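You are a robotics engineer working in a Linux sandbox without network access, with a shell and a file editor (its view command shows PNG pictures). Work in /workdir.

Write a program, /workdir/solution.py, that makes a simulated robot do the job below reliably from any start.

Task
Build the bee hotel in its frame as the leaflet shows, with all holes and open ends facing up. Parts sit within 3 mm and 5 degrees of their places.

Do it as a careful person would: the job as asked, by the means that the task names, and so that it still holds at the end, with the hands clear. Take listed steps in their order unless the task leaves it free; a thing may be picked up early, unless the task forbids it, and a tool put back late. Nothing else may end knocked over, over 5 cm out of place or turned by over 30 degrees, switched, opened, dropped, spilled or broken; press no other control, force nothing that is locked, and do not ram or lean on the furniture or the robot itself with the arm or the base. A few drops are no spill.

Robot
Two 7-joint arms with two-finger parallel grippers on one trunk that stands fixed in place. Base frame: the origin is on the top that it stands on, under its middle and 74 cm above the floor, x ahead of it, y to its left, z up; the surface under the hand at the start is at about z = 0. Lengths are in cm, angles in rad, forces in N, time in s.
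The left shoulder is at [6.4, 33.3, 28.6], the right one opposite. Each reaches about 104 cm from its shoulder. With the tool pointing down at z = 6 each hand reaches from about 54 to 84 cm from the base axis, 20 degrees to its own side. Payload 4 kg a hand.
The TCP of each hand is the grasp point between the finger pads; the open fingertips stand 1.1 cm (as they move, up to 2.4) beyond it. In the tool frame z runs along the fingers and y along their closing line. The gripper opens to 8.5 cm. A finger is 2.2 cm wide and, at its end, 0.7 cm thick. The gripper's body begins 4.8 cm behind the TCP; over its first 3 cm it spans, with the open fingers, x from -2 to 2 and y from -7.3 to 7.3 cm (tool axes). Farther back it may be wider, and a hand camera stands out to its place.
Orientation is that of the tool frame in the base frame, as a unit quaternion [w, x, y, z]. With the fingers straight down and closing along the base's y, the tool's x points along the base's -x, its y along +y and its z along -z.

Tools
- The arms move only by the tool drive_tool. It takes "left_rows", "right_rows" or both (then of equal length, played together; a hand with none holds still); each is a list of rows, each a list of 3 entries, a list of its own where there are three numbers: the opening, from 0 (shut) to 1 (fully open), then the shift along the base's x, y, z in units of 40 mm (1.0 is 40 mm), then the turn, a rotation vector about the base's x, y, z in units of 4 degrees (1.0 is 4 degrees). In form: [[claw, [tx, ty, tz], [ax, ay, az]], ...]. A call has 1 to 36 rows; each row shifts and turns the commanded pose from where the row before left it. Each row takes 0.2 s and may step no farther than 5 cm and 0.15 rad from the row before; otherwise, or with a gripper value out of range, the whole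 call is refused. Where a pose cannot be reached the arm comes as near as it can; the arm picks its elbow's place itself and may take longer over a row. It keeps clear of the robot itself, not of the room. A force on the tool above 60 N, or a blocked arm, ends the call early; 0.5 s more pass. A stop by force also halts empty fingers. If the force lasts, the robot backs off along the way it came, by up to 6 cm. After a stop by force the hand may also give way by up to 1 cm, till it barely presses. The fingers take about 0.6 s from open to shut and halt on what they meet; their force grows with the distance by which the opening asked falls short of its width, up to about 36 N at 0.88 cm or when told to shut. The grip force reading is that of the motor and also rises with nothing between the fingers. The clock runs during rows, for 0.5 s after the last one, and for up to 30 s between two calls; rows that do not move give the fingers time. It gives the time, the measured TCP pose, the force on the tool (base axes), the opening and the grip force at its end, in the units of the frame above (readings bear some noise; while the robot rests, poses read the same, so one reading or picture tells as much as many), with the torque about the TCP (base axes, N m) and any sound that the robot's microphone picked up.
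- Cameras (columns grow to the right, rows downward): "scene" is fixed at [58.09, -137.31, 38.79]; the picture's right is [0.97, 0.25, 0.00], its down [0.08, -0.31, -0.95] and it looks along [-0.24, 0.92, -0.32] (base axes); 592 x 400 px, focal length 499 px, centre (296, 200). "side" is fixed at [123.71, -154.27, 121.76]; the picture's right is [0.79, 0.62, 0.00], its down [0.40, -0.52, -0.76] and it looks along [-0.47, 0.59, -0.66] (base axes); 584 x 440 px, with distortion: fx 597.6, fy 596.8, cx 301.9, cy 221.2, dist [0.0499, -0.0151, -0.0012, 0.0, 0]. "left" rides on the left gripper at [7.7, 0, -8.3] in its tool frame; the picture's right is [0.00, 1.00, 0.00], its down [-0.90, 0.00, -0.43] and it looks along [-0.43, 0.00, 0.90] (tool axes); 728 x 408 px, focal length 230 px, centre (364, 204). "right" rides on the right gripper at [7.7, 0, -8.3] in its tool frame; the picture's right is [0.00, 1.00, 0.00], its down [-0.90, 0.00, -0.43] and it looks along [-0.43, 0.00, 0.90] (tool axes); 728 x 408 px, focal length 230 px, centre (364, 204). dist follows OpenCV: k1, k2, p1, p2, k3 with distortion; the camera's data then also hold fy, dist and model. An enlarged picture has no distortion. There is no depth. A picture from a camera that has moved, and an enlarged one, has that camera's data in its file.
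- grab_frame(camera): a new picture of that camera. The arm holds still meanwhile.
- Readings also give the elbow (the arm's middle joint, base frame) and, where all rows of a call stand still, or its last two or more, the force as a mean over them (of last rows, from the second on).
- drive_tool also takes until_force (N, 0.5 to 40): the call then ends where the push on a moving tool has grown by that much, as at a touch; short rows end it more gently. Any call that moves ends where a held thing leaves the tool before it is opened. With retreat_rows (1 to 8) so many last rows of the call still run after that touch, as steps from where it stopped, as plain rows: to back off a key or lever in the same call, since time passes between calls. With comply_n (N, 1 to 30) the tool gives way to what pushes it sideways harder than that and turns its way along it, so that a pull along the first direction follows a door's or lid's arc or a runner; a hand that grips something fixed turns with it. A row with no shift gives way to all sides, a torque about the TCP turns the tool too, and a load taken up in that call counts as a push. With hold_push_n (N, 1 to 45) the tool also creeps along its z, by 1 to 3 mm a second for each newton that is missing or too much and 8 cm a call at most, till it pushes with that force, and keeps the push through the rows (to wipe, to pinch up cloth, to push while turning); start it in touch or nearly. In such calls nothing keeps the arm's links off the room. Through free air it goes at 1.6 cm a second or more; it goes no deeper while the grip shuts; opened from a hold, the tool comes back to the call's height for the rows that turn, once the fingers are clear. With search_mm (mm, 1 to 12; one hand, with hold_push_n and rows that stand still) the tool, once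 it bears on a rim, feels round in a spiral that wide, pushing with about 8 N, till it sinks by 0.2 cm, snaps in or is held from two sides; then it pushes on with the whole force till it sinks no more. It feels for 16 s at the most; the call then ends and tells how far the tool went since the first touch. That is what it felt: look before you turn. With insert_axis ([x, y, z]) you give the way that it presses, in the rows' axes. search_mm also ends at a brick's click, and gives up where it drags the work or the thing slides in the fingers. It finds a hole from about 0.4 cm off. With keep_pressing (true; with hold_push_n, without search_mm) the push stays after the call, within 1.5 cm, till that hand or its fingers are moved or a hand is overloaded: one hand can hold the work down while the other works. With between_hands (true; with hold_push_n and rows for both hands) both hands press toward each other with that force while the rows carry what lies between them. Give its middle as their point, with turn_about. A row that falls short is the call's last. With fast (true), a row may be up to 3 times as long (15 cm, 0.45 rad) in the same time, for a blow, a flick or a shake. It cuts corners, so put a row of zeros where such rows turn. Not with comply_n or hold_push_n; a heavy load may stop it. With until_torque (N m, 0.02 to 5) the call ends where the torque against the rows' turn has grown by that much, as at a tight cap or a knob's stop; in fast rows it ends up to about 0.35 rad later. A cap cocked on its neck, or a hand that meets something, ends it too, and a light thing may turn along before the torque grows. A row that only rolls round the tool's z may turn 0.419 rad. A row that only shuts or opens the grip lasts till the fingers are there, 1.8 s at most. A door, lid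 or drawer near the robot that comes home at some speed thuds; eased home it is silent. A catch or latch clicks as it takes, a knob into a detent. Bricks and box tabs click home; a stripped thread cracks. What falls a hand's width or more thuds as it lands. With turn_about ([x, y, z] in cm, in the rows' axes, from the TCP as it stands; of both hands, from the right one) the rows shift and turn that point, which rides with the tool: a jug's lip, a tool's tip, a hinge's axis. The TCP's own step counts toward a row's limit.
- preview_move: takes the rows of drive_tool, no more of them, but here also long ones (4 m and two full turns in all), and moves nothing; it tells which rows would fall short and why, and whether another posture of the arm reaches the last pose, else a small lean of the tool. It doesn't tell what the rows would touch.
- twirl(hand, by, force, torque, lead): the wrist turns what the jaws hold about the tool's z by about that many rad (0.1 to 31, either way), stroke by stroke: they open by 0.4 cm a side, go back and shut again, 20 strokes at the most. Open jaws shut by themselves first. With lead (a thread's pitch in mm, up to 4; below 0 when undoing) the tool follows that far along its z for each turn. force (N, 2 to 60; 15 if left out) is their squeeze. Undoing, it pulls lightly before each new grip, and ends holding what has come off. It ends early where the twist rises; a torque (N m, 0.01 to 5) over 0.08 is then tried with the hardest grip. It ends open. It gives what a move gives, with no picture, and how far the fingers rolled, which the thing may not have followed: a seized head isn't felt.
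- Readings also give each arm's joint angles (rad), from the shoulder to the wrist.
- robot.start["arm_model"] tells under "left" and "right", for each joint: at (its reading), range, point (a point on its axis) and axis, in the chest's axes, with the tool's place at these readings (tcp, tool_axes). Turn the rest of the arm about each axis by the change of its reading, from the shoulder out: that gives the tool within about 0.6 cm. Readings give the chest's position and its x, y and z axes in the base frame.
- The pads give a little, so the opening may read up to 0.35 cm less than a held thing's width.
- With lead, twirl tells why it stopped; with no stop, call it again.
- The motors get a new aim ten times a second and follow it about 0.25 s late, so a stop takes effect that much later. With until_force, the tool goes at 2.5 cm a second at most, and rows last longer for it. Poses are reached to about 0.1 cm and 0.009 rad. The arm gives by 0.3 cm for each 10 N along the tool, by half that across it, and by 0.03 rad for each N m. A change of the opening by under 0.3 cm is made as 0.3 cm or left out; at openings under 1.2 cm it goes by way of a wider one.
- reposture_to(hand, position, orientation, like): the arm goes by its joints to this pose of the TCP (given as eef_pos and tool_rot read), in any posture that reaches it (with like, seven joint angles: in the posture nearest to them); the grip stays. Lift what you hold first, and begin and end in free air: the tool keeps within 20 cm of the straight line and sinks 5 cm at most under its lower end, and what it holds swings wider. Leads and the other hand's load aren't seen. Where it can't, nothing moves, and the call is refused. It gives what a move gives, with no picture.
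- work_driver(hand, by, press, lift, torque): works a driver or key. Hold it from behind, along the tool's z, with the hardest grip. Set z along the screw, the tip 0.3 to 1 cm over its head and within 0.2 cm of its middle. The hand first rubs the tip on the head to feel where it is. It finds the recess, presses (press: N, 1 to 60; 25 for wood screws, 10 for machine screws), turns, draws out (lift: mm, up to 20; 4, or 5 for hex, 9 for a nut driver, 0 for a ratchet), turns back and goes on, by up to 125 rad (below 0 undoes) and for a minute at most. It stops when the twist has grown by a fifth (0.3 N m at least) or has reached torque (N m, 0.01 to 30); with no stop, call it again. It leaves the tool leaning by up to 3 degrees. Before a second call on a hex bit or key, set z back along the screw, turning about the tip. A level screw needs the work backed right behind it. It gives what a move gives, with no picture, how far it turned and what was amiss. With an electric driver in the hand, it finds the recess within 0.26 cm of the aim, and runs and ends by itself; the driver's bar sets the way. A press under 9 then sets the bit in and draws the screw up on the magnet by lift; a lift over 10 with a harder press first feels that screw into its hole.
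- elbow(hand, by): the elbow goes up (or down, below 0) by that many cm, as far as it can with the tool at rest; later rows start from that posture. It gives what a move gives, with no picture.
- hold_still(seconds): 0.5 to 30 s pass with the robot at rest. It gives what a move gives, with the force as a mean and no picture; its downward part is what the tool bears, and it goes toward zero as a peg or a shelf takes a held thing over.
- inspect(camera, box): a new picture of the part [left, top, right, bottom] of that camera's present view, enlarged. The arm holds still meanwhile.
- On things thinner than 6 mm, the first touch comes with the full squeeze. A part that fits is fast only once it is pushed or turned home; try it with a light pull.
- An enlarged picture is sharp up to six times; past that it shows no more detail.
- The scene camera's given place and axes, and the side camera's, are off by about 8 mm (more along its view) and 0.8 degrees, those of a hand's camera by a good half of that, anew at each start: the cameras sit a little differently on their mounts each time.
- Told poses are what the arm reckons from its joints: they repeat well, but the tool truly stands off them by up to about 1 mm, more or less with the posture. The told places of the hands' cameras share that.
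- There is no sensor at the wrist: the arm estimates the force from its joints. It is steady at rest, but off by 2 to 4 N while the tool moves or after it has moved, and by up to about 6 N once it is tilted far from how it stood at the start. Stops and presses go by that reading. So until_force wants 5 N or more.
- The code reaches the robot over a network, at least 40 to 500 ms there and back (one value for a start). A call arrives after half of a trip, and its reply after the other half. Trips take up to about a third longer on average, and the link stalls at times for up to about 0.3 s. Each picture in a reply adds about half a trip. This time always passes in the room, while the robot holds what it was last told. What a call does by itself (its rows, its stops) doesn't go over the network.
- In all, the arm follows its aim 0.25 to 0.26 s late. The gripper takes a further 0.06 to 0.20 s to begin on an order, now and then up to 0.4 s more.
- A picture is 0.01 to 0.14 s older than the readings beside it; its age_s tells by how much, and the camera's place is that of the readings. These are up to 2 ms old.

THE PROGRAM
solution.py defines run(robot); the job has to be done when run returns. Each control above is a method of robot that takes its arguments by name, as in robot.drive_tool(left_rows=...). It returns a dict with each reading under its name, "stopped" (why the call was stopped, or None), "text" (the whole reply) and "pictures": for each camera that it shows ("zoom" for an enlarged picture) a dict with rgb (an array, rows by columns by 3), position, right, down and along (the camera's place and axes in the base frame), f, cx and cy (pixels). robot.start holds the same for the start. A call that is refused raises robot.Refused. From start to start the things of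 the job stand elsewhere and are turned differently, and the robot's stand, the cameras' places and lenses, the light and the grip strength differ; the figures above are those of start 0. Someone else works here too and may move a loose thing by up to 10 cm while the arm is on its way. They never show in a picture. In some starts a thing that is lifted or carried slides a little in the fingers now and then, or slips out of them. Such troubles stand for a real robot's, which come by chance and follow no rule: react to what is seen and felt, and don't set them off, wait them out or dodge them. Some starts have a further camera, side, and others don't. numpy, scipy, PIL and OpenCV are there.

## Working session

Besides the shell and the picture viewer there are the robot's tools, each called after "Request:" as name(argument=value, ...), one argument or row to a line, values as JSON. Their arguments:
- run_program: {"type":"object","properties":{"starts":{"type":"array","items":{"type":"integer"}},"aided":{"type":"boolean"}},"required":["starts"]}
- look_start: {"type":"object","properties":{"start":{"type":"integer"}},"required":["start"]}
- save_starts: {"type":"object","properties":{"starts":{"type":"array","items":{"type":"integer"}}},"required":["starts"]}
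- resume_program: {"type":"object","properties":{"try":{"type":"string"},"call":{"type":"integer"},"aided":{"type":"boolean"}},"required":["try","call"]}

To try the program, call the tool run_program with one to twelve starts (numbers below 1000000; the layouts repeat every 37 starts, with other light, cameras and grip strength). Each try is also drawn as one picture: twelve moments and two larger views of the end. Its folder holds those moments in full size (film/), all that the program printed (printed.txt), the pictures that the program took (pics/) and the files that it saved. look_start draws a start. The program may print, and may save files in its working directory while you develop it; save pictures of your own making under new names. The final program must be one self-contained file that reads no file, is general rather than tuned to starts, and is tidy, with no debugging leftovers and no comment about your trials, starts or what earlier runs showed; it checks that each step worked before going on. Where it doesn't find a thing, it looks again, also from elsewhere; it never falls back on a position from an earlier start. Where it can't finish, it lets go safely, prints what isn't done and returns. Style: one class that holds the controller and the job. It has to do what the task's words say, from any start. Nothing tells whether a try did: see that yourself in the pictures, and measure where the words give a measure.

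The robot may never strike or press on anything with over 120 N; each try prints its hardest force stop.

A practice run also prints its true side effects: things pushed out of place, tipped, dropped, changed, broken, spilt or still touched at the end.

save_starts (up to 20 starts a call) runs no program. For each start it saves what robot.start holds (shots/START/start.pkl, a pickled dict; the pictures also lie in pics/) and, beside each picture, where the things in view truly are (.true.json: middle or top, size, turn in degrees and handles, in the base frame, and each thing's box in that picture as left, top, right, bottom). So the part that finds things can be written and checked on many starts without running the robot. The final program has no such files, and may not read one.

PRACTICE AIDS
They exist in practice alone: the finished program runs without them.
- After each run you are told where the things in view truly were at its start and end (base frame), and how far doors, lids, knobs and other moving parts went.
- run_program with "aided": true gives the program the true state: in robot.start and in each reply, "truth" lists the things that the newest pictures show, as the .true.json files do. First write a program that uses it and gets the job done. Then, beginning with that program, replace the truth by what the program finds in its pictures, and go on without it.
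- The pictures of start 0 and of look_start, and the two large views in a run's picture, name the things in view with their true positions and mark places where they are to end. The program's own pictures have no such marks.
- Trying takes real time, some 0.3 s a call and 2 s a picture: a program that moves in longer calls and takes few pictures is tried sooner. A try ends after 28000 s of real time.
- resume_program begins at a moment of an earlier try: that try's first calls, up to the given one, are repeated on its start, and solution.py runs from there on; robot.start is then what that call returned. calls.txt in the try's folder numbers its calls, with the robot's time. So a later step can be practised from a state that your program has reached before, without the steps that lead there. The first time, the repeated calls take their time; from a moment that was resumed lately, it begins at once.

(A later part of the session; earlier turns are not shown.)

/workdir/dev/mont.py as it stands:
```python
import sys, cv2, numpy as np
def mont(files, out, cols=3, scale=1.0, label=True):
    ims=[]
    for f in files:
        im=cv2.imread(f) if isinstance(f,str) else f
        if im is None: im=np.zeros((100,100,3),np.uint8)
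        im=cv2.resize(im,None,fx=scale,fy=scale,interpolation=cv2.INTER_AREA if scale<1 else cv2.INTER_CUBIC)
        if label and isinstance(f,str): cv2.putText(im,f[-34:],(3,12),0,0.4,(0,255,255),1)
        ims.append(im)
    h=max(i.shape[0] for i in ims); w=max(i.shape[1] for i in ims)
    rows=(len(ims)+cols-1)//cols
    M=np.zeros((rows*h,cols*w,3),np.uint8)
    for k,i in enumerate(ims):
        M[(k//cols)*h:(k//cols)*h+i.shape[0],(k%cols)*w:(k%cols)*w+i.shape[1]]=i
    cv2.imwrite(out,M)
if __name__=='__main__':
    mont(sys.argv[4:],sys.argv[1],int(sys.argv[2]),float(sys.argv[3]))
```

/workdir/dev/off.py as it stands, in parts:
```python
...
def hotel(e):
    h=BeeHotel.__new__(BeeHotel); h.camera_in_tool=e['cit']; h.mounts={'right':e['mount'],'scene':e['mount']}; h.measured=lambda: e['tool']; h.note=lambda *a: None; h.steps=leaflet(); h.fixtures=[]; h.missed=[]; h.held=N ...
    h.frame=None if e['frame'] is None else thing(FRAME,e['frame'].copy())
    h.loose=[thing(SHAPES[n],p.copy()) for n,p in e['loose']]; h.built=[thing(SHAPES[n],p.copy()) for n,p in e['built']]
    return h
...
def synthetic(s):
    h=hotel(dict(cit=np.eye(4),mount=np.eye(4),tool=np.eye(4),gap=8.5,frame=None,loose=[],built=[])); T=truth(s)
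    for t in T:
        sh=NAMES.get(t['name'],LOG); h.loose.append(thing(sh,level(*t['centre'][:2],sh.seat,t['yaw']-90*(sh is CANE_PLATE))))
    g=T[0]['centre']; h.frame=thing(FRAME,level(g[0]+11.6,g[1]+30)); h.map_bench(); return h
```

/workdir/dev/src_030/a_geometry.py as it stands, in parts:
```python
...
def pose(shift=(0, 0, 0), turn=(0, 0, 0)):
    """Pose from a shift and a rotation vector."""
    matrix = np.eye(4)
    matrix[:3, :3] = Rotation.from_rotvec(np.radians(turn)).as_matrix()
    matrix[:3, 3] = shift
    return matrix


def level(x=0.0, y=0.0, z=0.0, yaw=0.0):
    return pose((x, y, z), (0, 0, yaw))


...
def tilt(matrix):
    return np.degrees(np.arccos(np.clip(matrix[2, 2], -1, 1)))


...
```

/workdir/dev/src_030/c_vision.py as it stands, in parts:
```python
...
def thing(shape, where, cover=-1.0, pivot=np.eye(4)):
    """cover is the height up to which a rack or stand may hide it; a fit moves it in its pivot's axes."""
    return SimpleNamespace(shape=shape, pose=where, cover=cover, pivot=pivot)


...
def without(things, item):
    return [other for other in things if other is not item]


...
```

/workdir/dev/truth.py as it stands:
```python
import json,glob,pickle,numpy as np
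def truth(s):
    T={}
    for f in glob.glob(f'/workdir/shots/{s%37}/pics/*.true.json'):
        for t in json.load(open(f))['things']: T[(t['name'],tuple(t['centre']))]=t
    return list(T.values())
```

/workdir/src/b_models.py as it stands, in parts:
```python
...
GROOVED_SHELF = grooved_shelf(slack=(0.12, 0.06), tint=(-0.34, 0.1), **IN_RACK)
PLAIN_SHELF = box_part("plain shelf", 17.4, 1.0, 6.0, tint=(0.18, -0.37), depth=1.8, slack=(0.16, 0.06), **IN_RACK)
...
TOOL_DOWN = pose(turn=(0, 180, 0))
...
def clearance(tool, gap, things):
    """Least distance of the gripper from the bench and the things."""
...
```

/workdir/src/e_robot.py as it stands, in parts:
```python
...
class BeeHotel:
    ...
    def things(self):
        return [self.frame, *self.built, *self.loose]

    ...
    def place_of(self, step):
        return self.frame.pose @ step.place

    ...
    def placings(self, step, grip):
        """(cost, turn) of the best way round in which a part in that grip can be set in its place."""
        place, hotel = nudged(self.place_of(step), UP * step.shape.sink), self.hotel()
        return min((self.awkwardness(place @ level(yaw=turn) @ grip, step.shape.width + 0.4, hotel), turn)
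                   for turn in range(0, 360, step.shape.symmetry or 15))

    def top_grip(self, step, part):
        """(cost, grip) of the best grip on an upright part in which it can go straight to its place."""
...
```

```bash
cd /workdir; sed -n 1,430p src/e_robot.py
```

```text
# ---------------------------------------------------------------- the job

TRAVEL_HEIGHT = 11.5
CARRY_GAP = 1.3
PARKING = (42.0, 33.0, 40.0)
FALLEN_TILT = 12.0
SWEEP_RADII = (37.0, 44.0, 30.0)
SWAYS = (0.0, 0.1, 0.1, 0.14, 0.0, 0.14, 0.18, 0.18, 0.22)
FRAME_MIDDLE = level(-12.0)
MOUNT_SPREAD = [0.5, 0.5, 0.5, 0.6, 0.6, 0.6]


def standing(shape):
    """Uncertainty of a thing that stands on a level face."""
    return [0.5, 0.5, 0.0, 0.0, 0.0, 4.0 * bool(shape.symmetry)]


def adrift(shape, spread):
    """Uncertainty of a part that may lie in any way."""
    return spread * np.array([1, 1, 1, 10, 10, 10 * bool(shape.symmetry)])


def foot_of(shape):
    """The corners of a part's foot; of a round one, its middle."""
    corners = shape.solids[0].corners
    return corners[corners[:, 2] == 0] * bool(shape.symmetry)


def best_of(parts):
    return max(parts, key=lambda part: part.merit)


def overlap(item, other):
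    """Whether two things would take up the same room."""
    cores = [(b, apply(inverse(b.pose) @ a.pose, a.shape.skin)) for a, b in ((item, other), (other, item))]
    return any(inside(b.shape.solids, points).any() for b, points in cores)


def sits_at(part, place):
    """Whether a part is within 3 mm and 5 degrees of a place."""
    offset, symmetry = inverse(place) @ part.pose, part.shape.symmetry
    yaw = (heading(offset[:, 0]) + symmetry / 2) % symmetry - symmetry / 2 if symmetry else 0.0
    shift = apply(offset, part.shape.middle) - part.shape.middle
    return np.linalg.norm(shift) < 0.3 and np.hypot(tilt(offset), yaw) < 5


class BeeHotel:
    """Drives the right arm, keeps track of the parts and builds them in one by one."""

    def __init__(self, robot):
        self.robot = robot
        self.reply = robot.start
        self.aim = self.measured()
        self.gap = FULL_GAP
        self.camera_in_tool = inverse(self.aim) @ self.told_pose(robot.start["pictures"]["right"])
        self.mounts = {"right": np.eye(4), "scene": np.eye(4)}
        self.overview = self.view_of(robot.start["pictures"]["scene"], "scene")
        self.random = np.random.default_rng(0)
        self.steps = leaflet()
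        self.frame, self.fixtures, self.hazard = None, [], None
        self.loose, self.built, self.missed = [], [], []
        self.held, self.in_hand = None, None
        self.attempts = 0

    def things(self):
        return [self.frame, *self.built, *self.loose]

    def scenery(self):
        """All that may hide a part."""
        return self.things() + self.fixtures + [self.held] * bool(self.held)

    def place_of(self, step):
        return self.frame.pose @ step.place

    def hotel(self):
        """The frame, and the parts built into it at the places where it holds them."""
        return [self.frame, *(thing(step.shape, self.place_of(step)) for step in self.steps[:len(self.built)])]

    # ------------------------------------------------------------ moving

    def measured(self):
        w, x, y, z = self.reply["right_tool_rot"]
        return pose(self.reply["right_eef_pos"], np.degrees(Rotation.from_quat([x, y, z, w]).as_rotvec()))

    def drive(self, path, **options):
        """Plays the poses as rows; tells whether the tool got to their end."""
        for first in range(0, len(path), 36):
            rows = []
            for goal in path[first:first + 36]:
                shift, turn = difference(self.aim, goal)
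                rows.append([min(1.0, self.gap / FULL_GAP), (shift / 4).tolist(), (turn / 4).tolist()])
                self.aim = goal
            self.reply = self.robot.drive_tool(right_rows=rows, **options)
            shift, turn = difference(self.aim, self.measured())
            short = self.reply["stopped"] or np.linalg.norm(shift) > 1.2 or np.linalg.norm(turn) > 5
            if short:
                self.note("! short", shift, turn, np.array(self.reply["right_joint angles"])) if not self.reply["stopped"] else 0
                self.aim = self.measured()
            self.check_hold()
            if short:
                return False
        return True

    def check_hold(self):
        """Raises InterruptedError if the fingers have lost their part."""
        if self.held and self.reply["right_finger_gap"] < gap_for(self.held.shape, inverse(self.in_hand)) - 0.45:
            part, self.held = self.held, None
            part.pose = self.aim @ self.in_hand
            self.missed.append(part)
            raise InterruptedError(f"the {part.shape.name} slipped out of the fingers")

    def route(self, goals, stride):
        """Poses that lead through the goals on arcs about the arm's column."""
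        path, last = [], self.aim
        for goal in goals:
            start, end = to_polar(last), to_polar(goal)
            shares = np.linspace(0, 1, 13)[1:-1] if np.abs(end - start).max() > 3 else []
            fine = [last, *(leaned_into_reach(from_polar(start + s * (end - start))) for s in shares), goal]
            moves = [difference(a, b) for a, b in zip(fine, fine[1:])]
            cost = np.r_[0, np.cumsum([max(np.linalg.norm(s) / stride, np.linalg.norm(t) / 7.5, 1e-6)
                                       for s, t in moves])]
            for spent in np.linspace(0, cost[-1], int(cost[-1]) + 2)[1:]:
                i = min(np.searchsorted(cost, spent), len(moves)) - 1
                share = (spent - cost[i]) / (cost[i + 1] - cost[i])
                path.append(nudged(fine[i], share * moves[i][0], share * moves[i][1]))
            last = goal
        return path

    def move(self, *goals, stride=4.0, rest=1, **options):
        return self.drive(self.route(goals, stride) + [goals[-1]] * rest, **options)

    def set_gap(self, gap):
        self.gap = gap
        self.drive([self.aim] * 2)

    def raised(self, tool, lowest=TRAVEL_HEIGHT):
        """The pose lifted till the fingers, and what they hold, clear that height."""
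        bottom = apply(tool, gripper_points(self.gap))[:, 2].min()
        if self.held:
            bottom = min(bottom, corners_of(thing(self.held.shape, tool @ self.in_hand))[:, 2].min())
        return nudged(tool, UP * max(0.0, lowest - bottom))

    def rise(self):
        self.move(leaned_into_reach(self.raised(self.aim)), stride=1.5)

    def cross(self, goal, **options):
        """Up, across and down to the goal, over the tops of all parts; tells whether the tool got there."""
        lowest = TRAVEL_HEIGHT + 1.5 * bool(self.held)
        above = [leaned_into_reach(self.raised(leaned_into_reach(self.raised(tool, lowest)), lowest))
                 for tool in (self.aim, goal)]
        detour = away_from_column(above[0]) + away_from_column(above[1])[::-1]
        apart = np.abs(to_polar(above[0]) - to_polar(above[1]))[[1, 3]].max() > 15
        arrived = self.move(above[0], *detour * int(apart), above[1], goal, **options)
        shift, turn = difference(self.aim, self.measured())
        self.aim = nudged(self.aim, 0.5 * shift, 0.5 * turn)
        return arrived

    def unwind(self):
        """Brings the arm, high in free air, back to its plain posture with the elbow up."""
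        self.note("! unwind", np.array(self.reply["right_joint angles"]))
        self.cross(from_polar([40.0, 0.0, 32.0, 180.0, 0, 0]))
        with suppress(self.robot.Refused):
            self.reply = self.robot.reposture_to(
                hand="right", position=self.reply["right_eef_pos"], orientation=self.reply["right_tool_rot"],
                like=[0.0, 0.2, 0.0, 1.5, 0.0, 1.4, 0.0])
        self.aim = self.measured()

    def travel(self, goal):
        """Takes the empty hand to the goal, from the plain posture if the arm has wound up or falls short."""
        if abs(self.reply["right_joint angles"][2]) < 1.3 and self.cross(goal):
            return True
        self.unwind()
        return self.cross(goal)

    def lower(self, distance, stride, force):
        """Feels its way straight down; gives how much of the distance is left."""
        floor, left = self.measured()[2, 3] - distance, distance
        while not self.move(nudged(self.aim, -UP * left), stride=stride, rest=0, until_force=force):
            before, left = left, self.measured()[2, 3] - floor
            if before - left < 0.15 or left < 0.1:
                return left
        return 0.0

    def park_left_arm(self):
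        """Takes the left hand up and over to its own side, out of the right arm's way."""
        for goal in ((42.0, self.reply["left_eef_pos"][1] + 5, 38.0), PARKING, PARKING):
            shift = np.subtract(goal, self.reply["left_eef_pos"])
            count = int(np.linalg.norm(shift) / 4) + 1
            self.reply = self.robot.drive_tool(left_rows=[[1.0, (shift / count / 4).tolist(), [0.0] * 3]] * count)
        if np.linalg.norm(np.subtract(PARKING, self.reply["left_eef_pos"])) > 3:
            self.note("! park", np.array(self.reply["left_eef_pos"]))
            self.reply = self.robot.reposture_to(hand="left", position=list(PARKING), orientation=[0.0, 0.0, 1.0, 0.0])

    # ------------------------------------------------------------ looking

    @staticmethod
    def told_pose(picture):
        axes = np.column_stack([picture["right"], picture["down"], picture["along"]])
        return pose(picture["position"], np.degrees(Rotation.from_matrix(axes).as_rotvec()))

    def view_of(self, picture, camera):
        """The picture, brightened if it is dim, with its camera's corrected pose."""
        image = cv2.GaussianBlur(picture["rgb"].astype(np.float32), (0, 0), 0.7)
        told = self.told_pose(picture)
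        tool = told @ inverse(self.camera_in_tool) if camera == "right" else self.measured()
        view = SimpleNamespace(
            image=image * 105 / np.clip(image.mean(), 50, 105), camera=camera,
            focal=picture["f"], centre=np.array([picture["cx"], picture["cy"]]) - 0.5,
            pose=told @ self.mounts[camera], tool=tool,
            gripper=obstacle(gripper_solids(self.reply["right_finger_gap"]), tool))
        view.usable = usable_part(view)
        return view

    def look(self):
        return self.view_of(self.robot.grab_frame(camera="right")["pictures"]["right"], "right")

    def look_from(self, tools):
        views = []
        for tool in tools:
            self.travel(leaned_into_reach(tool))
            views.append(self.look())
        return views

    def look_closely(self, view, points):
        """An enlarged view of the points by a camera that hasn't moved since its last view."""
        pixels, size = project(view, points.reshape(-1, 3))[0], np.array(view.image.shape[1::-1])
        low = np.clip(pixels.min(axis=0) - 8, 0, size - 30)
        high = np.clip(pixels.max(axis=0) + 8, low + 30, size)
        reply = self.robot.inspect(camera=view.camera, box=[int(n) for n in (*low, *high)])
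        return self.view_of(reply["pictures"]["zoom"], view.camera)

    def look_across(self):
        """An enlarged view of the frame and the held part by the scene camera; none if it misses the frame."""
        if not self.overview:
            return []
        view = self.look_closely(self.overview, np.vstack([corners_of(self.frame), corners_of(self.held)]))
        fit([view], [(self.frame, np.zeros(6))], self.scenery(), (0.25, 0.15, 0.1), [0.1, 0.1, 0.1, 0.02, 0.02, 0.1])
        self.note("    across", support([view], self.frame, self.scenery()))
        return [view] if support([view], self.frame, self.scenery())[0] > 0.45 else []

    def sweep(self, radius):
        """Views of the whole work area, taken on an arc about the arm's column."""
        bearings = np.arange(-66.0, 70.0, 19.0)[::-1 if to_polar(self.aim)[1] > 0 else 1]
        self.move(leaned_into_reach(self.raised(self.aim, 25.0)), rest=0)
        return self.look_from([from_polar([radius, bearing, 27.0, 90.0, 0, 0]) for bearing in bearings])

    def circle(self, middle):
        """Views of a spot from its four sides."""
        tools = [middle @ level(yaw=side) @ downward(-4.0, 0, 21.0, 0) for side in range(0, 360, 90)]
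        return self.look_from(sorted(tools, key=lambda tool: to_polar(tool)[3]))

    def ring(self, spot):
        """Four slanting views of a spot, taken well in front of the arm's column."""
        radius, bearing = to_polar(level(max(spot[0], 24.0), spot[1]))[:2]
        middle, tools = level(*SHOULDER[:2], 0, bearing), []
        for side, outward in ((1, -1), (1, 1), (-1, 1), (-1, -1)):
            away = np.clip(radius, 34, 60) + 11 * outward
            tools.append(middle @ downward(away, -5.0 * side, 18.0 + 0.5 * spot[2], 180 - 90 * side))
        return self.look_from(tools)

    # ------------------------------------------------------------ finding

    def calibrate(self, views, items, reaches):
        """Fits the things and the hand camera's mount to the views together."""
        loose = [(item, standing(item.shape)) for item in items]
        self.mounts["right"] = self.mounts["right"] @ fit(views, loose, items, reaches, MOUNT_SPREAD)

    def calibrate_scene_camera(self):
        """Fits the scene camera's pose to the frame; the camera stays unused if no pose fits well."""
        view = self.look_closely(self.overview, corners_of(self.frame) + np.array([[[-3, -3, -3]], [[3, 3, 3]]]))
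        told, seen, fits = view.pose, thing(FRAME, self.frame.pose), []
        scan([view], seen, self.loose, told, [span(4.0, 0.1), span(4.0, 0.1), 0, 0, 0, 0])
        for x, y in product(span(0.4, 0.2), repeat=2):
            view.pose = self.frame.pose @ inverse(seen.pose) @ told @ level(x, y)
            fit([view], [(self.frame, np.zeros(6))], self.loose, (0.4, 0.3, 0.2, 0.15, 0.1), [1, 1, 1.5, 0.8, 0.8, 0.8])
            fits.append((support([view], self.frame, self.loose)[0], view.pose))
        share, self.overview.pose = max(fits, key=itemgetter(0))
        self.mounts["scene"] = inverse(told) @ self.overview.pose
        self.note("scene", np.r_[difference(np.eye(4), self.mounts["scene"])], (share, sum(f[0] > 0.85 for f in fits)))
        if share < 0.8:
            self.overview = None

    @staticmethod
    def spot_frame(views):
        """The frame's rough pose, or None."""
        (corner, far), cell = WORK_AREA, 0.25
        size = tuple(int(n) for n in (far - corner) / cell)
        plan = cv2.GaussianBlur(plan_of_edges(views, WALL_TOP, corner, size, cell), (0, 0), 0.8)
        points, tangents = level_edges(FRAME, WALL_TOP)
        for x, y, yaw in best_matches(plan, corner, cell, points - FRAME_MIDDLE[:3, 3], tangents, range(0, 360, 3)):
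            return level(x, y, 0, yaw) @ inverse(FRAME_MIDDLE)
        return None

    def measure_frame(self, rough, close, wide):
        """Calibrates the hand camera's mount on the frame; tells whether the views then agree."""
        middles = []
        for view in close:
            seen = thing(FRAME, rough)
            ranges = [span(2.0, 0.2), span(2.0, 0.2), span(1.2, 0.6), 0, 0, span(2, 2)]
            scan([view], seen, [], rough @ FRAME_MIDDLE, ranges)
            fit([view], [(seen, [1, 1, 1, 0.3, 0.3, 3])], [], (0.4, 0.3, 0.2))
            middles.append((seen.pose @ FRAME_MIDDLE)[:3, 3])
        middle = np.mean(middles, axis=0) * (1, 1, 0)
        shift = pose(np.mean([(middle - m) @ view.pose[:3, :3] for m, view in zip(middles, close)], axis=0))
        self.frame = thing(FRAME, level(*middle, heading(seen.pose[:, 0])) @ inverse(FRAME_MIDDLE))
        self.mounts["right"] = self.mounts["right"] @ shift
        for view in close + wide:
            view.pose = view.pose @ shift
        self.calibrate(close + wide, [self.frame], (0.4, 0.3, 0.2, 0.15, 0.1))
        return min(support([view], self.frame, [])[0] for view in close) > 0.7

    def missing(self, shape):
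        """How many parts of that shape are not known to be anywhere."""
        return sum(step.shape is shape for step in self.steps) - sum(item.shape is shape for item in self.scenery())

    def candidates(self, views, shape, area, count):
        """Up to count parts of that shape that the views may show standing ready in the area."""
        corner, cell = np.array(area[0]), 0.15
        size = tuple(int(n) for n in (area[1] - corner) / cell)
        plan = plan_of_edges(views, shape.seat + shape.top, corner, size, cell)
        points, tangents = level_edges(shape, shape.top)
        yaws = np.arange(0, 180, 24 / np.linalg.norm(points[:, :2], axis=1).max()) if shape.symmetry else [0]
        fixed, found = [self.frame, *self.built], []
        for x, y, yaw in islice(best_matches(plan, corner, cell, points, tangents, yaws), 80):
            near = best_views(views, np.array([x, y, shape.seat + shape.top]), 4)
            parts = [thing(shape, level(x, y, shape.seat, yaw + turn), shape.holder - 0.1)
                     for turn in range(0, max(shape.symmetry, 1), 180)]
            off = off_colour(near, parts[0], fixed)
            if off > 0.3 or any(overlap(parts[0], other) for other in fixed):
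                continue
            for part in parts:
                fit(near, [(part, standing(shape))], fixed, (0.3, 0.2, 0.12))
                part.merit = support(near, part, fixed)[0] - 0.8 * max(0.0, off - 0.08)
            found.append(best_of(parts))
            if len(found) == count:
                break
        return found

    def find_parts(self, views, area=WORK_AREA):
        """Adds to the loose parts those missing ones that the views show standing ready in the area."""
        found = [part for shape in KIT if self.missing(shape)
                 for part in self.candidates(views, shape, area, self.missing(shape) + 5)]
        for part in sorted(found, key=lambda part: -part.merit):
            if part.merit > 0.55 and self.missing(part.shape) and not any(overlap(part, t) for t in self.loose):
                self.loose.append(part)
        self.missed = [part for part in self.missed if self.missing(part.shape)]

    def rated(self, views, shape, where):
        """A part fitted to the views from that pose, with a merit that favours its top showing and pointing up."""
        part, things = thing(shape, where, pivot=pose(shape.middle)), self.scenery()
        views = showing(views, part, self.things())
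        fit(views, [(part, adrift(shape, 0.5))], things, (0.45, 0.3, 0.2, 0.12))
        share, count = support(views, part, things)
        off = off_colour(views, part, self.things())
        taken = any(np.linalg.norm(middle_of(part) - middle_of(other)) < 1.5 for other in self.built + self.loose)
        sunk = max(0.0, -0.3 - corners_of(part)[:, 2].min())
        part.merit = (share * min(1.0, count / 80, 0.4 + 0.2 * len(views)) - 0.8 * max(0.0, off - 0.15) - taken - sunk
                      + 0.15 * openness(views, part, things) + 0.02 * part.pose[2, 2])
        return part

    def locate(self, views, shape, last=None):
        """The missing part of that shape that the views most likely show, anywhere or near where it last was."""
        heights = height_map(self.things() + self.fixtures, 0)
        area = around(middle_of(last), 17) if last else WORK_AREA
        guesses = [part.pose for part in self.candidates(views, shape, area, 3) + [last] * bool(last)]
        guesses += [self.place_of(step) for step in self.steps[len(self.built):] if step.shape is shape]
        found = [self.rated(views, shape, where) for where in guesses]
        for attempt in range(6 if last else 2):
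            if last and attempt % 2 == 0:
                swarm = tumbled(last, heights, self.random)
            else:
                swarm = scattered(shape, area, heights, self.random)
            guesses = likely_poses(views, shape, swarm, heights, self.things(), self.random)
            found += [self.rated(views, shape, where) for where in guesses]
            found += [self.rated(views, shape, where) for where in twins(shape, best_of(found).pose)]
            part = best_of(found)
            if attempt and part.merit > 0.75:
                break
        if tilt(part.pose) < 2.5:
            part.pose = level(*part.pose[:3, 3], heading(part.pose[:, 0]))
        elif not shape.symmetry:
            part.pose = part.pose @ level(yaw=heading(part.pose[2]))
        self.note("  locate", shape.name, middle_of(part), part.pose[:3, 2], part.merit)
        return part

    def search_near(self, last):
        """Looks round where a missing part last was, and again round what it finds if that is off the middle."""
        self.gap = FULL_GAP
        for attempt in range(2):
            part = self.locate(self.ring(middle_of(last)), last.shape, last)
            if part.merit > 0.6 and (attempt or np.linalg.norm((middle_of(part) - middle_of(last))[:2]) < 8):
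                self.loose.append(part)
                return
            if part.merit < 0.4:
                return
            last = part

    def search(self, shapes):
        """Looks for missing parts where they were last missed, and for those of the shapes all over the work area."""
        while self.missed:
            part = self.missed.pop()
            if self.missing(part.shape):
                self.search_near(part)
        for radius in SWEEP_RADII:
            if any(map(self.missing, shapes)):
                views = self.sweep(radius)
                self.find_parts(views)
                self.note("  search", radius, *[shape.name for shape in filter(self.missing, KIT)])
                for shape in filter(self.missing, shapes):
                    self.search_near(self.locate(views, shape))

    def survey(self):
        """Finds the frame and the parts, and calibrates the cameras on them."""
        for radius in SWEEP_RADII:
            self.mounts["right"] = np.eye(4)
            wide = self.sweep(radius)
            rough = self.spot_frame(wide)
            close = [] if rough is None else self.circle(rough @ FRAME_MIDDLE)
            if close and self.measure_frame(rough, close, wide):
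                break
        else:
            raise RuntimeError("the frame was not found")
        self.find_parts(close + wide)
        self.calibrate(close + wide, self.things(), (0.2, 0.15, 0.1))
        self.calibrate_scene_camera()
        self.search(KIT)
        self.map_bench()
```

```bash
cd /workdir; sed -n 431,860p src/e_robot.py
```

```text
    def map_bench(self):
        """Notes from the places of the frame and the parts where the cleats, the holders and the bench are."""
        groups = [[part for part in self.loose if part.shape.holder == height]
                  for height in {part.shape.holder for part in self.loose} - {0.0}]
        self.fixtures = [obstacle(CLEATS + FLOOR_AND_RING, self.frame.pose), *map(holder_of, groups)]
        self.hazard = hazard_map(self.things())

    def forget(self, part):
        self.loose = without(self.loose, part)
        self.missed.append(part)

    def confirm(self, view, part, least=0.6):
        """Fits a loose part to the view; forgets it if it should be seen there and isn't."""
        before = part.pose
        spread = standing(part.shape) if tilt(part.pose) < FALLEN_TILT else adrift(part.shape, 0.08)
        fit([view], [(part, spread)], self.scenery(), (0.4, 0.3, 0.2, 0.12))
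        share, count = support([view], part, self.scenery())
        self.note("  seen" if least > 0.5 else "  gone", part.shape.name, np.r_[difference(before, part.pose)][[0, 1, 5]], (share, count)) if least > 0.5 or (share < least and count > 30) else 0
        if share < least and count > 30:
            self.forget(part)
            return False
        return True

    def review(self, view):
        """Checks that the loose parts near the hand are still where they were; looks in the view for any that aren't."""
        for part in self.loose:
            if np.linalg.norm(part.pose[:2, 3] - view.tool[:2, 3]) < 22 and best_views([view], middle_of(part), 1):
                before = part.pose
                self.confirm(view, part, least=0.4)
                part.pose = before

    # ------------------------------------------------------------ picking

    @staticmethod
    def awkwardness(tool, gap, things):
        """Cost of a tool pose: infinite where the arm can't take it or the gripper has no room."""
        room = 0.0 if strain(tool) else clearance(tool, gap, things)
        aside = max(0.0, abs(heading(wrist_of(tool) - SHOULDER)) - 60)
        return np.inf if room < 0.03 else 1 / min(room, 1.2) + ((to_polar(tool)[3] - 180) / 150) ** 4 + 0.25 * aside

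    def whim(self):
        """A chance cost that grows with the attempts at a step, so that a grip that failed isn't tried for ever."""
        return self.random.uniform(0, 0.6 * self.attempts)

    def placings(self, step, grip):
        """(cost, turn) of the best way round in which a part in that grip can be set in its place."""
        place, hotel = nudged(self.place_of(step), UP * step.shape.sink), self.hotel()
        return min((self.awkwardness(place @ level(yaw=turn) @ grip, step.shape.width + 0.4, hotel), turn)
                   for turn in range(0, 360, step.shape.symmetry or 15))

    def top_grip(self, step, part):
        """(cost, grip) of the best grip on an upright part in which it can go straight to its place."""
        shape, best = part.shape, (np.inf, None)
        others = [COLUMN, *without(self.things(), part)]
        for lean in sorted(range(-15, 43, 3), key=abs):
            for turn in range(0, 360, shape.grip_step) if 0.25 * abs(lean) < best[0] else ():
                grip = level(yaw=turn) @ grip_pose(shape, lean)
                cost = 0.25 * abs(lean) + self.awkwardness(part.pose @ grip, shape.width + 1.2, others) + self.whim()
                if cost < best[0]:
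                    best = min(best, (cost + self.placings(step, grip)[0], grip), key=itemgetter(0))
        return best

    def any_grip(self, part):
        """(cost, grip) of the best grip on a part that lies in any way."""
        others, best = [COLUMN, *without(self.things(), part)], (np.inf, None)
        grips = [(cost + self.whim(), grip) for cost, grip in grips_from_all_sides(part)]
        for cost, grip in sorted(grips, key=itemgetter(0)):
            if cost > best[0]:
                break
            tool, gap = part.pose @ grip, gap_for(part.shape, grip) + 1.2
            room = 0.0 if strain(tool) else min(clearance(nudged(tool, way_out(tool, d)), gap, others) for d in (0, 2))
            if room > 0.08:
                cost += 0.15 / room + 4 * (clearance(tool, gap, self.fixtures) < 0.08)
                best = min(best, (cost, grip), key=itemgetter(0))
        return best

    def choose(self, step, parts):
        """The part to take for the step, the grip, and whether the part can go to its place in that grip."""
        upright = [part for part in parts if tilt(part.pose) < FALLEN_TILT]
        fallen = [part for part in parts if tilt(part.pose) >= FALLEN_TILT]
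        for group, direct in ((fallen, False), (upright, True), (upright, False)):
            choices = [(*(self.top_grip(step, part) if direct else self.any_grip(part)), part) for part in group]
            cost, grip, part = min(choices, default=(np.inf, None, None), key=lambda choice: choice[0] + 0.05
                                   * np.linalg.norm((choice[2].pose - self.place_of(step))[:2, 3]))
            if cost < np.inf:
                self.note("pick" if direct else "! rescue", step.shape.name, cost, part.pose[:3, 3], to_polar(part.pose @ grip))
                return part, grip, direct
        raise RuntimeError(f"the {step.shape.name} " + ("can't be gripped as it lies" if parts else "was not found"))

    def gauge(self, block):
        """Measures from straight above which side of a nearly square block is the longer; tells whether it is there."""
        radius, bearing = to_polar(block.pose)[:2]
        above = from_polar([radius + 1.0, bearing, 18.0 + block.pose[2, 3], 40.0 if radius < 35 else 180.0, 0, 0])
        view, = self.look_from([above @ pose(-self.camera_in_tool[:3, 3] * (1, 1, 0))])
        if not self.confirm(view, block):
            return False
        view = self.look_closely(view, corners_of(block))
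        seen = thing(block.shape, block.pose)
        fit([view], [(seen, [0.1, 0.1, 0.2, 0, 0, 1])], [], (0.12, 0.08))
        points, tangents = visible_edges(view, seen, [])
        planes, miss, _ = match_edges(view, points, tangents, 0.1)
        local = apply(inverse(seen.pose), points)
        beyond = -miss * np.sign(dot(planes, (points - seen.pose[:3, 3]) * (1, 1, 0)))
        sides = [beyond[side * local[:, axis] > 2.3] for axis in (0, 1) for side in (-1, 1)]
        excess = [np.median(side) if len(side) else 0.0 for side in sides]
        self.note("  gauge", np.array([sum(excess[:2]) + block.shape.length, sum(excess[2:]) + block.shape.width]) * 10, *map(len, sides))
        if sum(excess[:2]) + block.shape.length > sum(excess[2:]) + block.shape.width:
            block.pose = block.pose @ level(yaw=90)
        return True

    def take(self, part, grip):
        """Closes the fingers on a loose part; tells whether they hold it."""
        gap = gap_for(part.shape, grip)
        self.gap = min(FULL_GAP, gap + 4.0)
        above = self.raised(part.pose @ grip, max(TRAVEL_HEIGHT, corners_of(part)[:, 2].max() + 2))
        if not self.travel(leaned_into_reach(above)):
            return False
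        view = self.look()
        self.review(view)
        if self.missed or not self.confirm(view, part):
            return False
        goal = part.pose @ grip
        self.gap = gap + 1.2
        entry = nudged(goal, way_out(goal, self.raised(goal, corners_of(part)[:, 2].max() + 0.8)[2, 3] - goal[2, 3]))
        self.move(entry, until_force=15)
        self.move(goal, stride=0.6, until_force=12)
        if self.confirm(self.look(), part) and np.linalg.norm(difference(self.measured(), part.pose @ grip)[0]) < 0.4:
            self.set_gap(0.0)
            self.note("    gap", self.reply["right_finger_gap"])
            if abs(self.reply["right_finger_gap"] - gap) < 0.3:
                shift, turn = difference(inverse(grip), inverse(self.measured()) @ part.pose)
                self.held, self.in_hand = part, nudged(inverse(grip), shift * (1, 0, 1), turn * (0, 1, 0))
                self.loose = without(self.loose, part)
                self.note("  gripped")
                return True
            self.set_gap(gap + 1.2)
            self.forget(part)
        self.note("! take failed", difference(self.measured(), part.pose @ grip)[0])
        self.move(entry, stride=1.5)
        return False

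    # ------------------------------------------------------------ carrying

    def track_held(self, views):
        """Follows the held part as it slides or turns between the pads; gives the share of its edges that agree."""
        part, tool, things = self.held, views[0].tool, self.things() + self.fixtures
        kept, slid = (thing(part.shape, tool @ self.in_hand, pivot=inverse(self.in_hand)) for _ in range(2))
        scan(views, slid, things, tool, [span(1.8, 0.15), 0, span(1.8, 0.15), 0, span(21, 1.5), 0])
        for guess in (kept, slid):
            fit(views, [(guess, [0.2, 0.1, 0.2, 0.5, 1.5, 0.5])], things, (0.3, 0.2, 0.12, 0.08))
            shares, counts = np.transpose([support([view], guess, things) for view in views])
            guess.merit = np.average(shares, weights=np.minimum(counts, 30) + 1e-6)
        best = slid if kept.merit < 0.85 and slid.merit > kept.merit + 0.07 else kept
        part.pose, self.in_hand = best.pose, inverse(tool) @ best.pose
        self.note("    in hand", np.r_[difference(self.gripped, self.in_hand)], *[support([view], part, things) for view in views], "SLID" * (best is slid))
        return best.merit

    def check_grip(self, view):
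        """Measures how the part sits in the fingers, from the hand camera's view and from across the bench."""
        self.held.pose = view.tool @ self.in_hand
        if self.track_held([view, *self.look_across()]) < 0.6:
            self.track_held([view])

    def heights(self, margin, but=None):
        """The height map of all that is known, with a berth for missed parts and for the leaflet behind the gable."""
        unsure = [obstacle([disc(13, 0, CANE_HEIGHT)], level(*part.pose[:2, 3])) for part in self.missed]
        unsure.append(obstacle(LEAFLET_ZONE, self.frame.pose))
        return height_map(self.things() + without(self.fixtures, but) + unsure, margin)

    def way_to(self, goal):
        """Resting poses of the held part that lead to above the goal; a board first follows its slot."""
        shape, grip, start = self.held.shape, inverse(self.in_hand), self.aim @ self.in_hand
        way = []
        for holder in self.fixtures[1:] * bool(shape.seat):
            if inside(holder.shape.solids, start[None, :3, 3] + 0.4 * UP)[0]:
                way = along_slot(shape, grip, start, goal, holder, self.heights(1.0, but=holder))
        return way + low_way(shape, grip, [start, *way][-1], goal, self.heights(1.0), self.hazard)

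    def legs_to(self, goal, gap):
        """Tool poses that take the held part to above the goal, without short dips, in legs that end after each climb."""
        grip, last, way = inverse(self.in_hand), self.aim @ self.in_hand, self.way_to(goal)
        levels = grey_closing([last[2, 3]] + [where[2, 3] + gap for where in way], size=9, mode="nearest")[1:]
        legs = [[]]
        for where, height in zip(way, levels):
            where = nudged(where, UP * (height - where[2, 3]))
            climb = where[2, 3] - last[2, 3]
            if abs(climb) > 0.3:
                legs[-1].append(nudged(last, UP * climb) if climb > 0 else nudged(where, -UP * climb))
            if climb > 1.5:
                legs.append([])
            legs[-1].append(where)
            last = where
        return [[leaned_into_reach(where @ grip) for where in leg] for leg in legs]

    def carry(self, goal):
        """Carries the held part to above the goal, slowly and low so that it can't fall far; tells whether it got there."""
        gap, corners = CARRY_GAP, self.held.shape.solids[0].corners
        for _ in range(8):
            planned, legs = self.in_hand, self.legs_to(goal, gap)
            self.note("  way", [(len(leg), round(float((leg[-1] @ planned)[2, 3]), 1)) for leg in legs].__repr__())
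            for leg in legs:
                arrived = self.move(*leg, stride=1.5, rest=0, until_force=15)
                if arrived and leg is legs[-1]:
                    return True
                if not arrived:
                    self.note("! carry stopped", self.reply["stopped"], self.aim[:3, 3], np.array(self.reply["right_force"]))
                    gap += 1.0
                view = self.look()
                self.check_grip(view)
                self.review(view)
                if not arrived or np.abs(apply(self.in_hand, corners) - apply(planned, corners)).max() > 0.5:
                    break
        return False

    def release(self):
        """Lets go of the held part and rises clear of it."""
        part, self.held = self.held, None
        part.pose, part.cover = self.measured() @ self.in_hand, -1.0
        self.set_gap(gap_for(part.shape, inverse(self.in_hand)) + 0.5)
        self.move(leaned_into_reach(self.raised(self.aim, max(TRAVEL_HEIGHT, corners_of(part)[:, 2].max() + 1))), stride=1.0)
        return part

    def lift(self):
        self.move(leaned_into_reach(self.raised(self.aim)), stride=1.0, until_force=20)
        self.check_grip(self.look())

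    def turn_upright(self, step):
        """Turns a board that was taken as it lay upright over its place; tells whether this grip will do there."""
        self.lift()
        cost, turn = self.placings(step, inverse(self.in_hand))
        above = self.raised(self.place_of(step) @ step.approach @ level(yaw=turn) @ inverse(self.in_hand))
        return cost < np.inf and self.cross(leaned_into_reach(above), stride=1.5)

    def set_down(self):
        """Sets the held part down on a free spot of the bench, upright if the grip allows it."""
        self.lift()
        distance = np.hypot(MAP_X - self.aim[0, 3], MAP_Y - self.aim[1, 3])
        for _ in range(4):
            tolls = 2 * self.hazard + 0.03 * distance + self.random.uniform(0, 0.5, distance.shape)
            spot = free_spot(self.held.shape, inverse(self.in_hand), self.heights(2.5), tolls)
            self.note("! set down", spot[:3, 3], spot[:3, 2], to_polar(spot @ inverse(self.in_hand)))
            if self.cross(leaned_into_reach(self.raised(spot @ inverse(self.in_hand))), stride=1.5):
                break
        self.check_grip(self.look())
        if self.move(nudged(spot, UP * 1.2) @ inverse(self.in_hand), stride=1.0, until_force=12):
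            self.check_grip(self.look())
            self.move(nudged(spot, UP * 0.4) @ inverse(self.in_hand), stride=0.5, until_force=12)
        left = self.lower(1.0, 0.12, 8)
        self.note("! down", left, np.r_[difference(spot, self.measured() @ self.in_hand)])
        part = self.release()
        part.pose = nudged(spot, (part.pose - spot)[:3, 3] * (1, 1, 0))
        self.loose.append(part)

    # ------------------------------------------------------------ placing

    def track_frame(self, view):
        """Follows the frame, with all that is built into it, as it shifts between its cleats."""
        before = self.frame.pose
        self.frame.pose = level(*before[:2, 3], 0, heading(before[:, 0]))
        fit([view], [(self.frame, [0.2, 0.2, 0.05, 0.1, 0.1, 0.5])], self.scenery(), (0.35, 0.2, 0.12, 0.08))
        for part in self.built:
            part.pose = self.frame.pose @ inverse(before) @ part.pose
        self.note("    frame", self.frame.pose[:3, 3], heading(self.frame.pose[:, 0]), support([view], self.frame, self.scenery()))

    def sight(self, step):
        """Looks at the held part and at the frame; gives the part's place, which for a cane goes by the plate."""
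        view = self.look()
        self.held.pose = view.tool @ self.in_hand
        self.track_frame(view)
        self.check_grip(view)
        if step.shape is THICK_CANE or step.shape is THIN_CANE:
            plate = next(part for part in self.built if part.shape is CANE_PLATE)
            fit([view], [(plate, [0.1, 0.1, 0.03, 0.1, 0.1, 0.5])], self.scenery(), (0.2, 0.12, 0.08))
            return plate.pose @ level(-PLATE_X, 0, -LEDGE_TOP) @ step.place
        return self.place_of(step)

    def align(self, goal):
        """Corrects the aim till the readings put the held part's foot at the goal; tells whether the way was free."""
        shape = self.held.shape
        foot = foot_of(shape)
        for attempt in range(10):
            now = self.measured() @ self.in_hand
            miss = apply(inverse(goal) @ now, foot) - foot
            if np.max(np.abs(miss) / (*shape.slack, 0.3)) < 0.45 + 0.05 * attempt:
                break
            shift, turn = difference(now, goal)
            gain = 1.0 if np.linalg.norm(shift) > 0.15 else 0.7
            if not self.move(nudged(now, gain * shift, gain * turn) @ inverse(now) @ self.aim, stride=1.0, until_force=20):
                self.note("! align blocked")
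                return False
        self.note("    aligned", attempt, np.r_[difference(np.eye(4), inverse(goal) @ self.measured() @ self.in_hand)])
        return True

    def height_over(self, place):
        return (self.measured() @ self.in_hand)[2, 3] - place[2, 3]

    def hover(self, step, place, turn):
        """Brings the held part down, and in from the side if it must, to just above its place; tells whether it got there."""
        lowest, beside = step.entry + 0.4 - place[2, 3], place @ step.approach
        way = [(beside, max(self.height_over(place), lowest)), (beside, lowest), (place, lowest)]
        tools = [nudged(where, UP * height) @ turn @ inverse(self.in_hand) for where, height in way]
        self.move(*map(leaned_into_reach, tools), stride=1.0, until_force=10)
        self.note("! hover stopped", difference(self.aim, tools[-1])[0]) if self.reply["stopped"] else 0
        return np.linalg.norm(difference(self.aim, tools[-1])[0]) < 0.6

    def sway_down(self, sway):
        """Feels for a tight opening just below by swaying while it sinks."""
        foot, turn = self.aim @ self.in_hand, np.degrees(0.8 * sway / max(self.held.shape.length, 6.0))
        swings = np.sin(2 * np.pi * np.arange(1, 37)[:, None] / (9, 7.2, 12)) * (sway, sway, turn)
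        self.drive([nudged(foot @ level(x, y, 0, yaw), -UP * sunk) @ inverse(self.in_hand)
                    for (x, y, yaw), sunk in zip(swings, np.linspace(0.2, 0.65, len(swings)))], until_force=12)

    def insert(self, step, turn, sway):
        """Brings the held part from just above its place down to its seat; tells whether it got there."""
        depth = step.entry - step.place[2, 3]
        goal = self.sight(step) @ turn
        if not self.align(nudged(goal, UP * (depth + 0.3))):
            return False
        if sway:
            self.sway_down(sway)
        left = self.lower(self.height_over(goal) - depth + 0.9, 0.15, 8)
        self.note("  entry", left, np.r_[difference(np.eye(4), inverse(goal) @ self.measured() @ self.in_hand)] - [0, 0, depth, 0, 0, 0])
        goal = self.sight(step) @ turn
        self.note("  entered", np.r_[difference(np.eye(4), inverse(goal) @ self.measured() @ self.in_hand)] - [0, 0, depth, 0, 0, 0])
        foot = apply(inverse(goal) @ self.held.pose, foot_of(step.shape))
        if foot[:, 2].max() > depth - 0.35 or tilt(self.held.pose) > 3:
            return False
        left = self.lower(self.height_over(goal) - max(0.3, step.shape.sink), 0.45, 15)
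        if left < 0.3 and not step.shape.sink:
            self.move(nudged(self.aim, -UP * 0.7), stride=0.12, rest=0, until_force=8)
        self.note("  seated", left, np.r_[difference(np.eye(4), inverse(goal) @ self.measured() @ self.in_hand)])
        return self.height_over(goal) < 0.3 + step.shape.sink

    def place(self, step):
        """Brings the held part to its seat; tells whether it got there."""
        turn = level(yaw=self.placings(step, inverse(self.in_hand))[1])
        if not self.carry(self.place_of(step) @ step.approach @ turn):
            return False
        for sway in SWAYS:
            place = self.sight(step)
            tool = nudged(place, UP * step.shape.sink) @ turn @ inverse(self.in_hand)
            if clearance(tool, step.shape.width, self.hotel()) < -0.15:
                self.note("! no room")
                return False
            if self.hover(step, place, turn) and self.insert(step, turn, sway):
                return True
            self.move(self.raised(nudged(self.aim, UP), step.entry + 0.5), stride=0.5)
        return False

    def check_seat(self, step, part):
        """Looks at a part just released: it counts as built in if it is seen at its place, else as missed."""
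        view, seen = self.look(), thing(part.shape, self.place_of(step))
        self.built.append(seen)
        self.track_frame(view)
        if not part.shape.symmetry:
            scan([view], seen, self.scenery(), seen.pose, [0, 0, 0, span(2.4, 0.4), span(2.4, 0.4), 0])
        fit([view], [(seen, [0.2, 0.2, 0.1, 0.5, 0.5, bool(part.shape.symmetry)])], self.scenery(), (0.3, 0.2, 0.12, 0.08))
        self.note("  check", np.r_[difference(np.eye(4), inverse(self.place_of(step)) @ seen.pose)], support([view], seen, self.scenery()))
        if support([view], seen, self.scenery())[0] < 0.6 or not sits_at(seen, self.place_of(step)):
            self.missed.append(self.built.pop())
        self.review(view)

    # ------------------------------------------------------------ building

    def attempt(self, step):
        """One attempt at a step; it may only get as far as finding the part or standing it up."""
        self.search([step.shape])
        parts = [part for part in self.loose if part.shape is step.shape]
        for part in parts:
            if sits_at(part, self.place_of(step)):
                self.note("! found in place")
                self.loose = without(self.loose, part)
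                self.built.append(part)
                return
        part, grip, direct = self.choose(step, parts)
        if direct and step.shape is DRILLED_BLOCK:
            if not self.gauge(part):
                return
            part, grip, direct = self.choose(step, [part])
        if self.take(part, grip):
            if (direct or step.shape.seat and self.turn_upright(step)) and self.place(step):
                self.check_seat(step, self.release())
            else:
                self.set_down()

    def carry_out(self, step):
        done = len(self.built)
        for self.attempts in range(14):
            try:
                self.attempt(step)
            except InterruptedError as loss:
                self.note("LOST", self.aim[:3, 3])
                print(f"{loss}; looking for it")
                self.rise()
            if len(self.built) > done:
                return
        raise RuntimeError(f"the {step.shape.name} could not be set in its place")

    def check_hotel(self):
        """Looks at the hotel from all sides; gives the steps whose parts aren't seen in their places."""
        self.gap = FULL_GAP
        views = self.circle(self.frame.pose @ FRAME_MIDDLE)
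        fit(views, [(item, standing(item.shape)) for item in (self.frame, *self.built)], self.scenery(), (0.2, 0.12, 0.08))
        self.note("final", *[(support(views, part, self.scenery())[0], 100 * np.linalg.norm((part.pose - self.place_of(step))[:3, 3])) for step, part in zip(self.steps, self.built)])
        return [step for step, part in zip(self.steps, self.built)
                if support(views, part, self.scenery())[0] < 0.4 or not sits_at(part, self.place_of(step))]

    def withdraw(self):
        """Puts down whatever is still held and lifts the hand clear."""
        with suppress(InterruptedError):
            if self.held:
                self.set_down()
        self.move(leaned_into_reach(self.raised(self.aim, 25.0)), stride=2.0)

    def build(self):
        try:
            self.park_left_arm()
            self.survey()
            for step in self.steps:
                self.note("== step", len(self.built), "t", self.reply["t"])
                self.carry_out(step)
            undone = self.check_hotel()
        except (RuntimeError, self.robot.Refused) as trouble:
            print(f"Stopping: {trouble}")
            self.note("FAILED", repr(trouble))
            undone = self.steps[len(self.built):]
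        self.withdraw()
        print("Not done: " + ", ".join(step.shape.name for step in undone) if undone else "The bee hotel is built.")
```

```bash
cd /workdir/dev; cat t43.py; cat drop.py; cat build.sh; cat rep.py; cat ed.py
```

```text
from off import *
h=synthetic(0); h.loose=h.loose[1:]; p=h.loose[0]
for play in (1.2,0.7,0.5,0):
  out=[]
  for d in (1.8,2.0,2.2,2.4,2.6):
    p.shape.depth=d; out.append(clearance(p.pose@grip_pose(p.shape,0),1+play,h.loose[1:]))
  print(play,np.round(out,2))

class Drop(Dev):
    dropped = []
    def survey(self):
        super().survey()
        if KEEP: self.steps = [s for k, s in enumerate(self.steps) if k in KEEP]
    def missing(self, shape):
        return max(0, super().missing(shape))
    def carry(self, goal):
        k = int(self.tag[4:])
        if self.dropped.count(k) < DROPS.get(k, 0):
            self.dropped.append(k); rng = np.random.default_rng(int(abs(self.frame.pose[0, 3]) * 1e6) + k + 100 * len(self.dropped))
            path = self.route([p for leg in self.legs_to(goal, CARRY_GAP) for p in leg], 1.5)
            cum = np.cumsum([0] + [np.linalg.norm((a - b)[:3, 3]) for a, b in zip(path, path[1:])])
            i = int(np.clip(np.searchsorted(cum, rng.uniform(2, cum[-1])), 2, len(path) - 1))
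            self.drive(path[:i - 1], until_force=15)
            rows = []; g = (gap_for(self.held.shape, inverse(self.in_hand)) + 0.5) / FULL_GAP
            for p in path[i - 1:i + 1]:
                s, t = difference(self.aim, p); rows.append([g, (s / 4).tolist(), (t / 4).tolist()]); self.aim = p
            self.reply = self.robot.drive_tool(right_rows=rows, until_force=15); self.aim = self.measured()
            self.note('! FORCED DROP', self.held.shape.name, (path[i] @ self.in_hand)[:3, 3])
            self.set_gap(0.0); self.check_grip(self.look())
        return super().carry(goal)
    def carry_out(self, step):
        self.count = getattr(self, 'count', -1) + 1; self.tag = 'step%d' % self.count
        try: super().carry_out(step)
        except RuntimeError as e:
            self.note('FAILED', repr(e)); print('skip', self.count, e)
            if self.held: self.set_down()
            self.steps = without(self.steps, step)
            for p in [p for p in self.loose if p.shape is step.shape and tilt(p.pose) > FALLEN_TILT][:1]:
                self.loose = without(self.loose, p); self.fixtures.append(obstacle(p.shape.solids, p.pose))
def run(robot):
    h = Drop(robot)
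    try: h.build()
    finally: h.save()
cd /workdir; cat src/[a-z]_*.py > solution.py
"""rep.py RUN [starts]: condensed report of the notes"""
import re,sys,glob
for d in sorted(glob.glob(f'/workdir/runs/{sys.argv[1]}_start*'),key=lambda d:int(d.split('start')[1])):
    s=d.split('start')[1]
    if sys.argv[2:] and s not in sys.argv[2:]: continue
    print('#####',s); step=None; last=None
    for l in open(d+'/notes.txt'):
        l=l.rstrip()
        if l.startswith('== step'): step=l.split()[2]
        m=re.search(r'in hand \[(.*?)\] \((.*?),',l); show=False
        if m:
            v=[float(x) for x in m.group(1).split()]
            show=(max(map(abs,v[:3]))>0.3 or max(map(abs,v[3:]))>2 or float(m.group(2))<0.75) and not(last and last[0]==step and max(abs(a-b)*w for a,b,w in zip(v,last[1],[5,5,5,1,1,1]))<1) or 'SLID' in l
            if show: last=(step,v)
        elif l.startswith(('LOST',)): print(step,'LOST',l[-30:])
        elif l.startswith(('FAILED','STOP','  search','  gone','  lost','!')): show=True
        elif l.startswith('  gauge'): show='nan' in l
        elif l.startswith('  entry'): show=float(l.split()[1])>0.29
        elif l.startswith('  seated'): show=float(l.split()[1])>0.2
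        elif l.startswith(('  check','    across','  seen')): show=float(re.search(r'\((.*?),',l).group(1))<(0.5 if 'across' in l else 0.75)
        if show: print(step,re.sub(' +',' ',l)[:115])
def sub(path, old, new):
    s=open(path).read(); assert s.count(old)==1,(path,s.count(old),old); open(path,'w').write(s.replace(old,new))
A,B,C,D,E=('/workdir/src/'+n+'.py' for n in ('a_geometry','b_models','c_vision','d_carry','e_robot'))
```

```bash
cd /workdir/dev; cat > t44.py <<'E'
from off import *
for s in range(20):
    h=synthetic(s); p=[p for p in h.loose if p.shape is PLAIN_SHELF][0]
    g=[p for p in h.loose if p.shape is GROOVED_SHELF][0]
    h.loose=without(h.loose,g); h.built=[thing(GROOVED_SHELF,h.place_of(h.steps[0]))]
    out=[]
    for d in (1.8,2.2,2.3):
        p.shape.depth=d
        c,grip=h.top_grip(h.steps[1],p)
        c2,turn=h.placings(h.steps[1],grip)
        out+= [c, clearance(p.pose@grip,2.2,without(h.things(),p)), clearance(h.place_of(h.steps[1])@level(yaw=turn)@grip,1.5,h.hotel()), tilt(p.pose@grip@TOOL_DOWN)]
    print(s,np.round(out,2))
E
python t44.py
```

```text
0 [5.87 0.2  2.4  0.   5.87 0.2  2.   0.   6.11 0.19 1.9  0.  ]
1 [5.87 0.2  2.4  0.   5.87 0.2  2.   0.   6.11 0.19 1.9  0.  ]
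2 [7.35 0.2  2.4  0.   7.35 0.2  2.   0.   7.58 0.19 1.9  0.  ]
3 [5.87 0.2  2.4  0.   5.87 0.2  2.   0.   6.11 0.19 1.9  0.  ]
4 [5.87 0.2  2.4  0.   5.87 0.2  2.   0.   6.11 0.19 1.9  0.  ]
5 [5.87 0.2  2.4  0.   5.87 0.2  2.   0.   6.11 0.19 1.9  0.  ]
6 [6.71 0.2  2.4  0.   6.71 0.2  2.   0.   6.95 0.19 1.9  0.  ]
7 [5.87 0.2  2.4  0.   5.87 0.2  2.   0.   6.11 0.19 1.9  0.  ]
8 [5.87 0.2  2.4  0.   5.87 0.2  2.   0.   6.11 0.19 1.9  0.  ]
9 [7.35 0.2  2.4  0.   7.35 0.2  2.   0.   7.58 0.19 1.9  0.  ]
10 [5.86 0.2  2.4  0.   5.86 0.2  2.   0.   6.09 0.19 1.9  0.  ]
11 [5.87 0.2  2.4  0.   5.87 0.2  2.   0.   6.11 0.19 1.9  0.  ]
12 [5.87 0.2  2.4  0.   5.87 0.2  2.   0.   6.11 0.19 1.9  0.  ]
13 [5.87 0.2  2.4  0.   5.87 0.2  2.   0.   6.11 0.19 1.9  0.  ]
14 [7.87 0.2  2.4  0.   7.87 0.2  2.   0.   8.11 0.19 1.9  0.  ]
15 [5.88 0.2  2.4  0.   5.88 0.2  2.   0.   6.12 0.19 1.9  0.  ]
16 [5.88 0.2  2.4  0.   5.88 0.2  2.   0.   6.12 0.19 1.9  0.  ]
17 [6.11 0.2  2.4  0.   6.11 0.2  2.   0.   6.35 0.19 1.9  0.  ]
18 [5.87 0.2  2.4  0.   5.87 0.2  2.   0.   6.11 0.19 1.9  0.  ]
19 [5.87 0.2  2.4  0.   5.87 0.2  2.   0.   6.11 0.19 1.9  0.  ]
```

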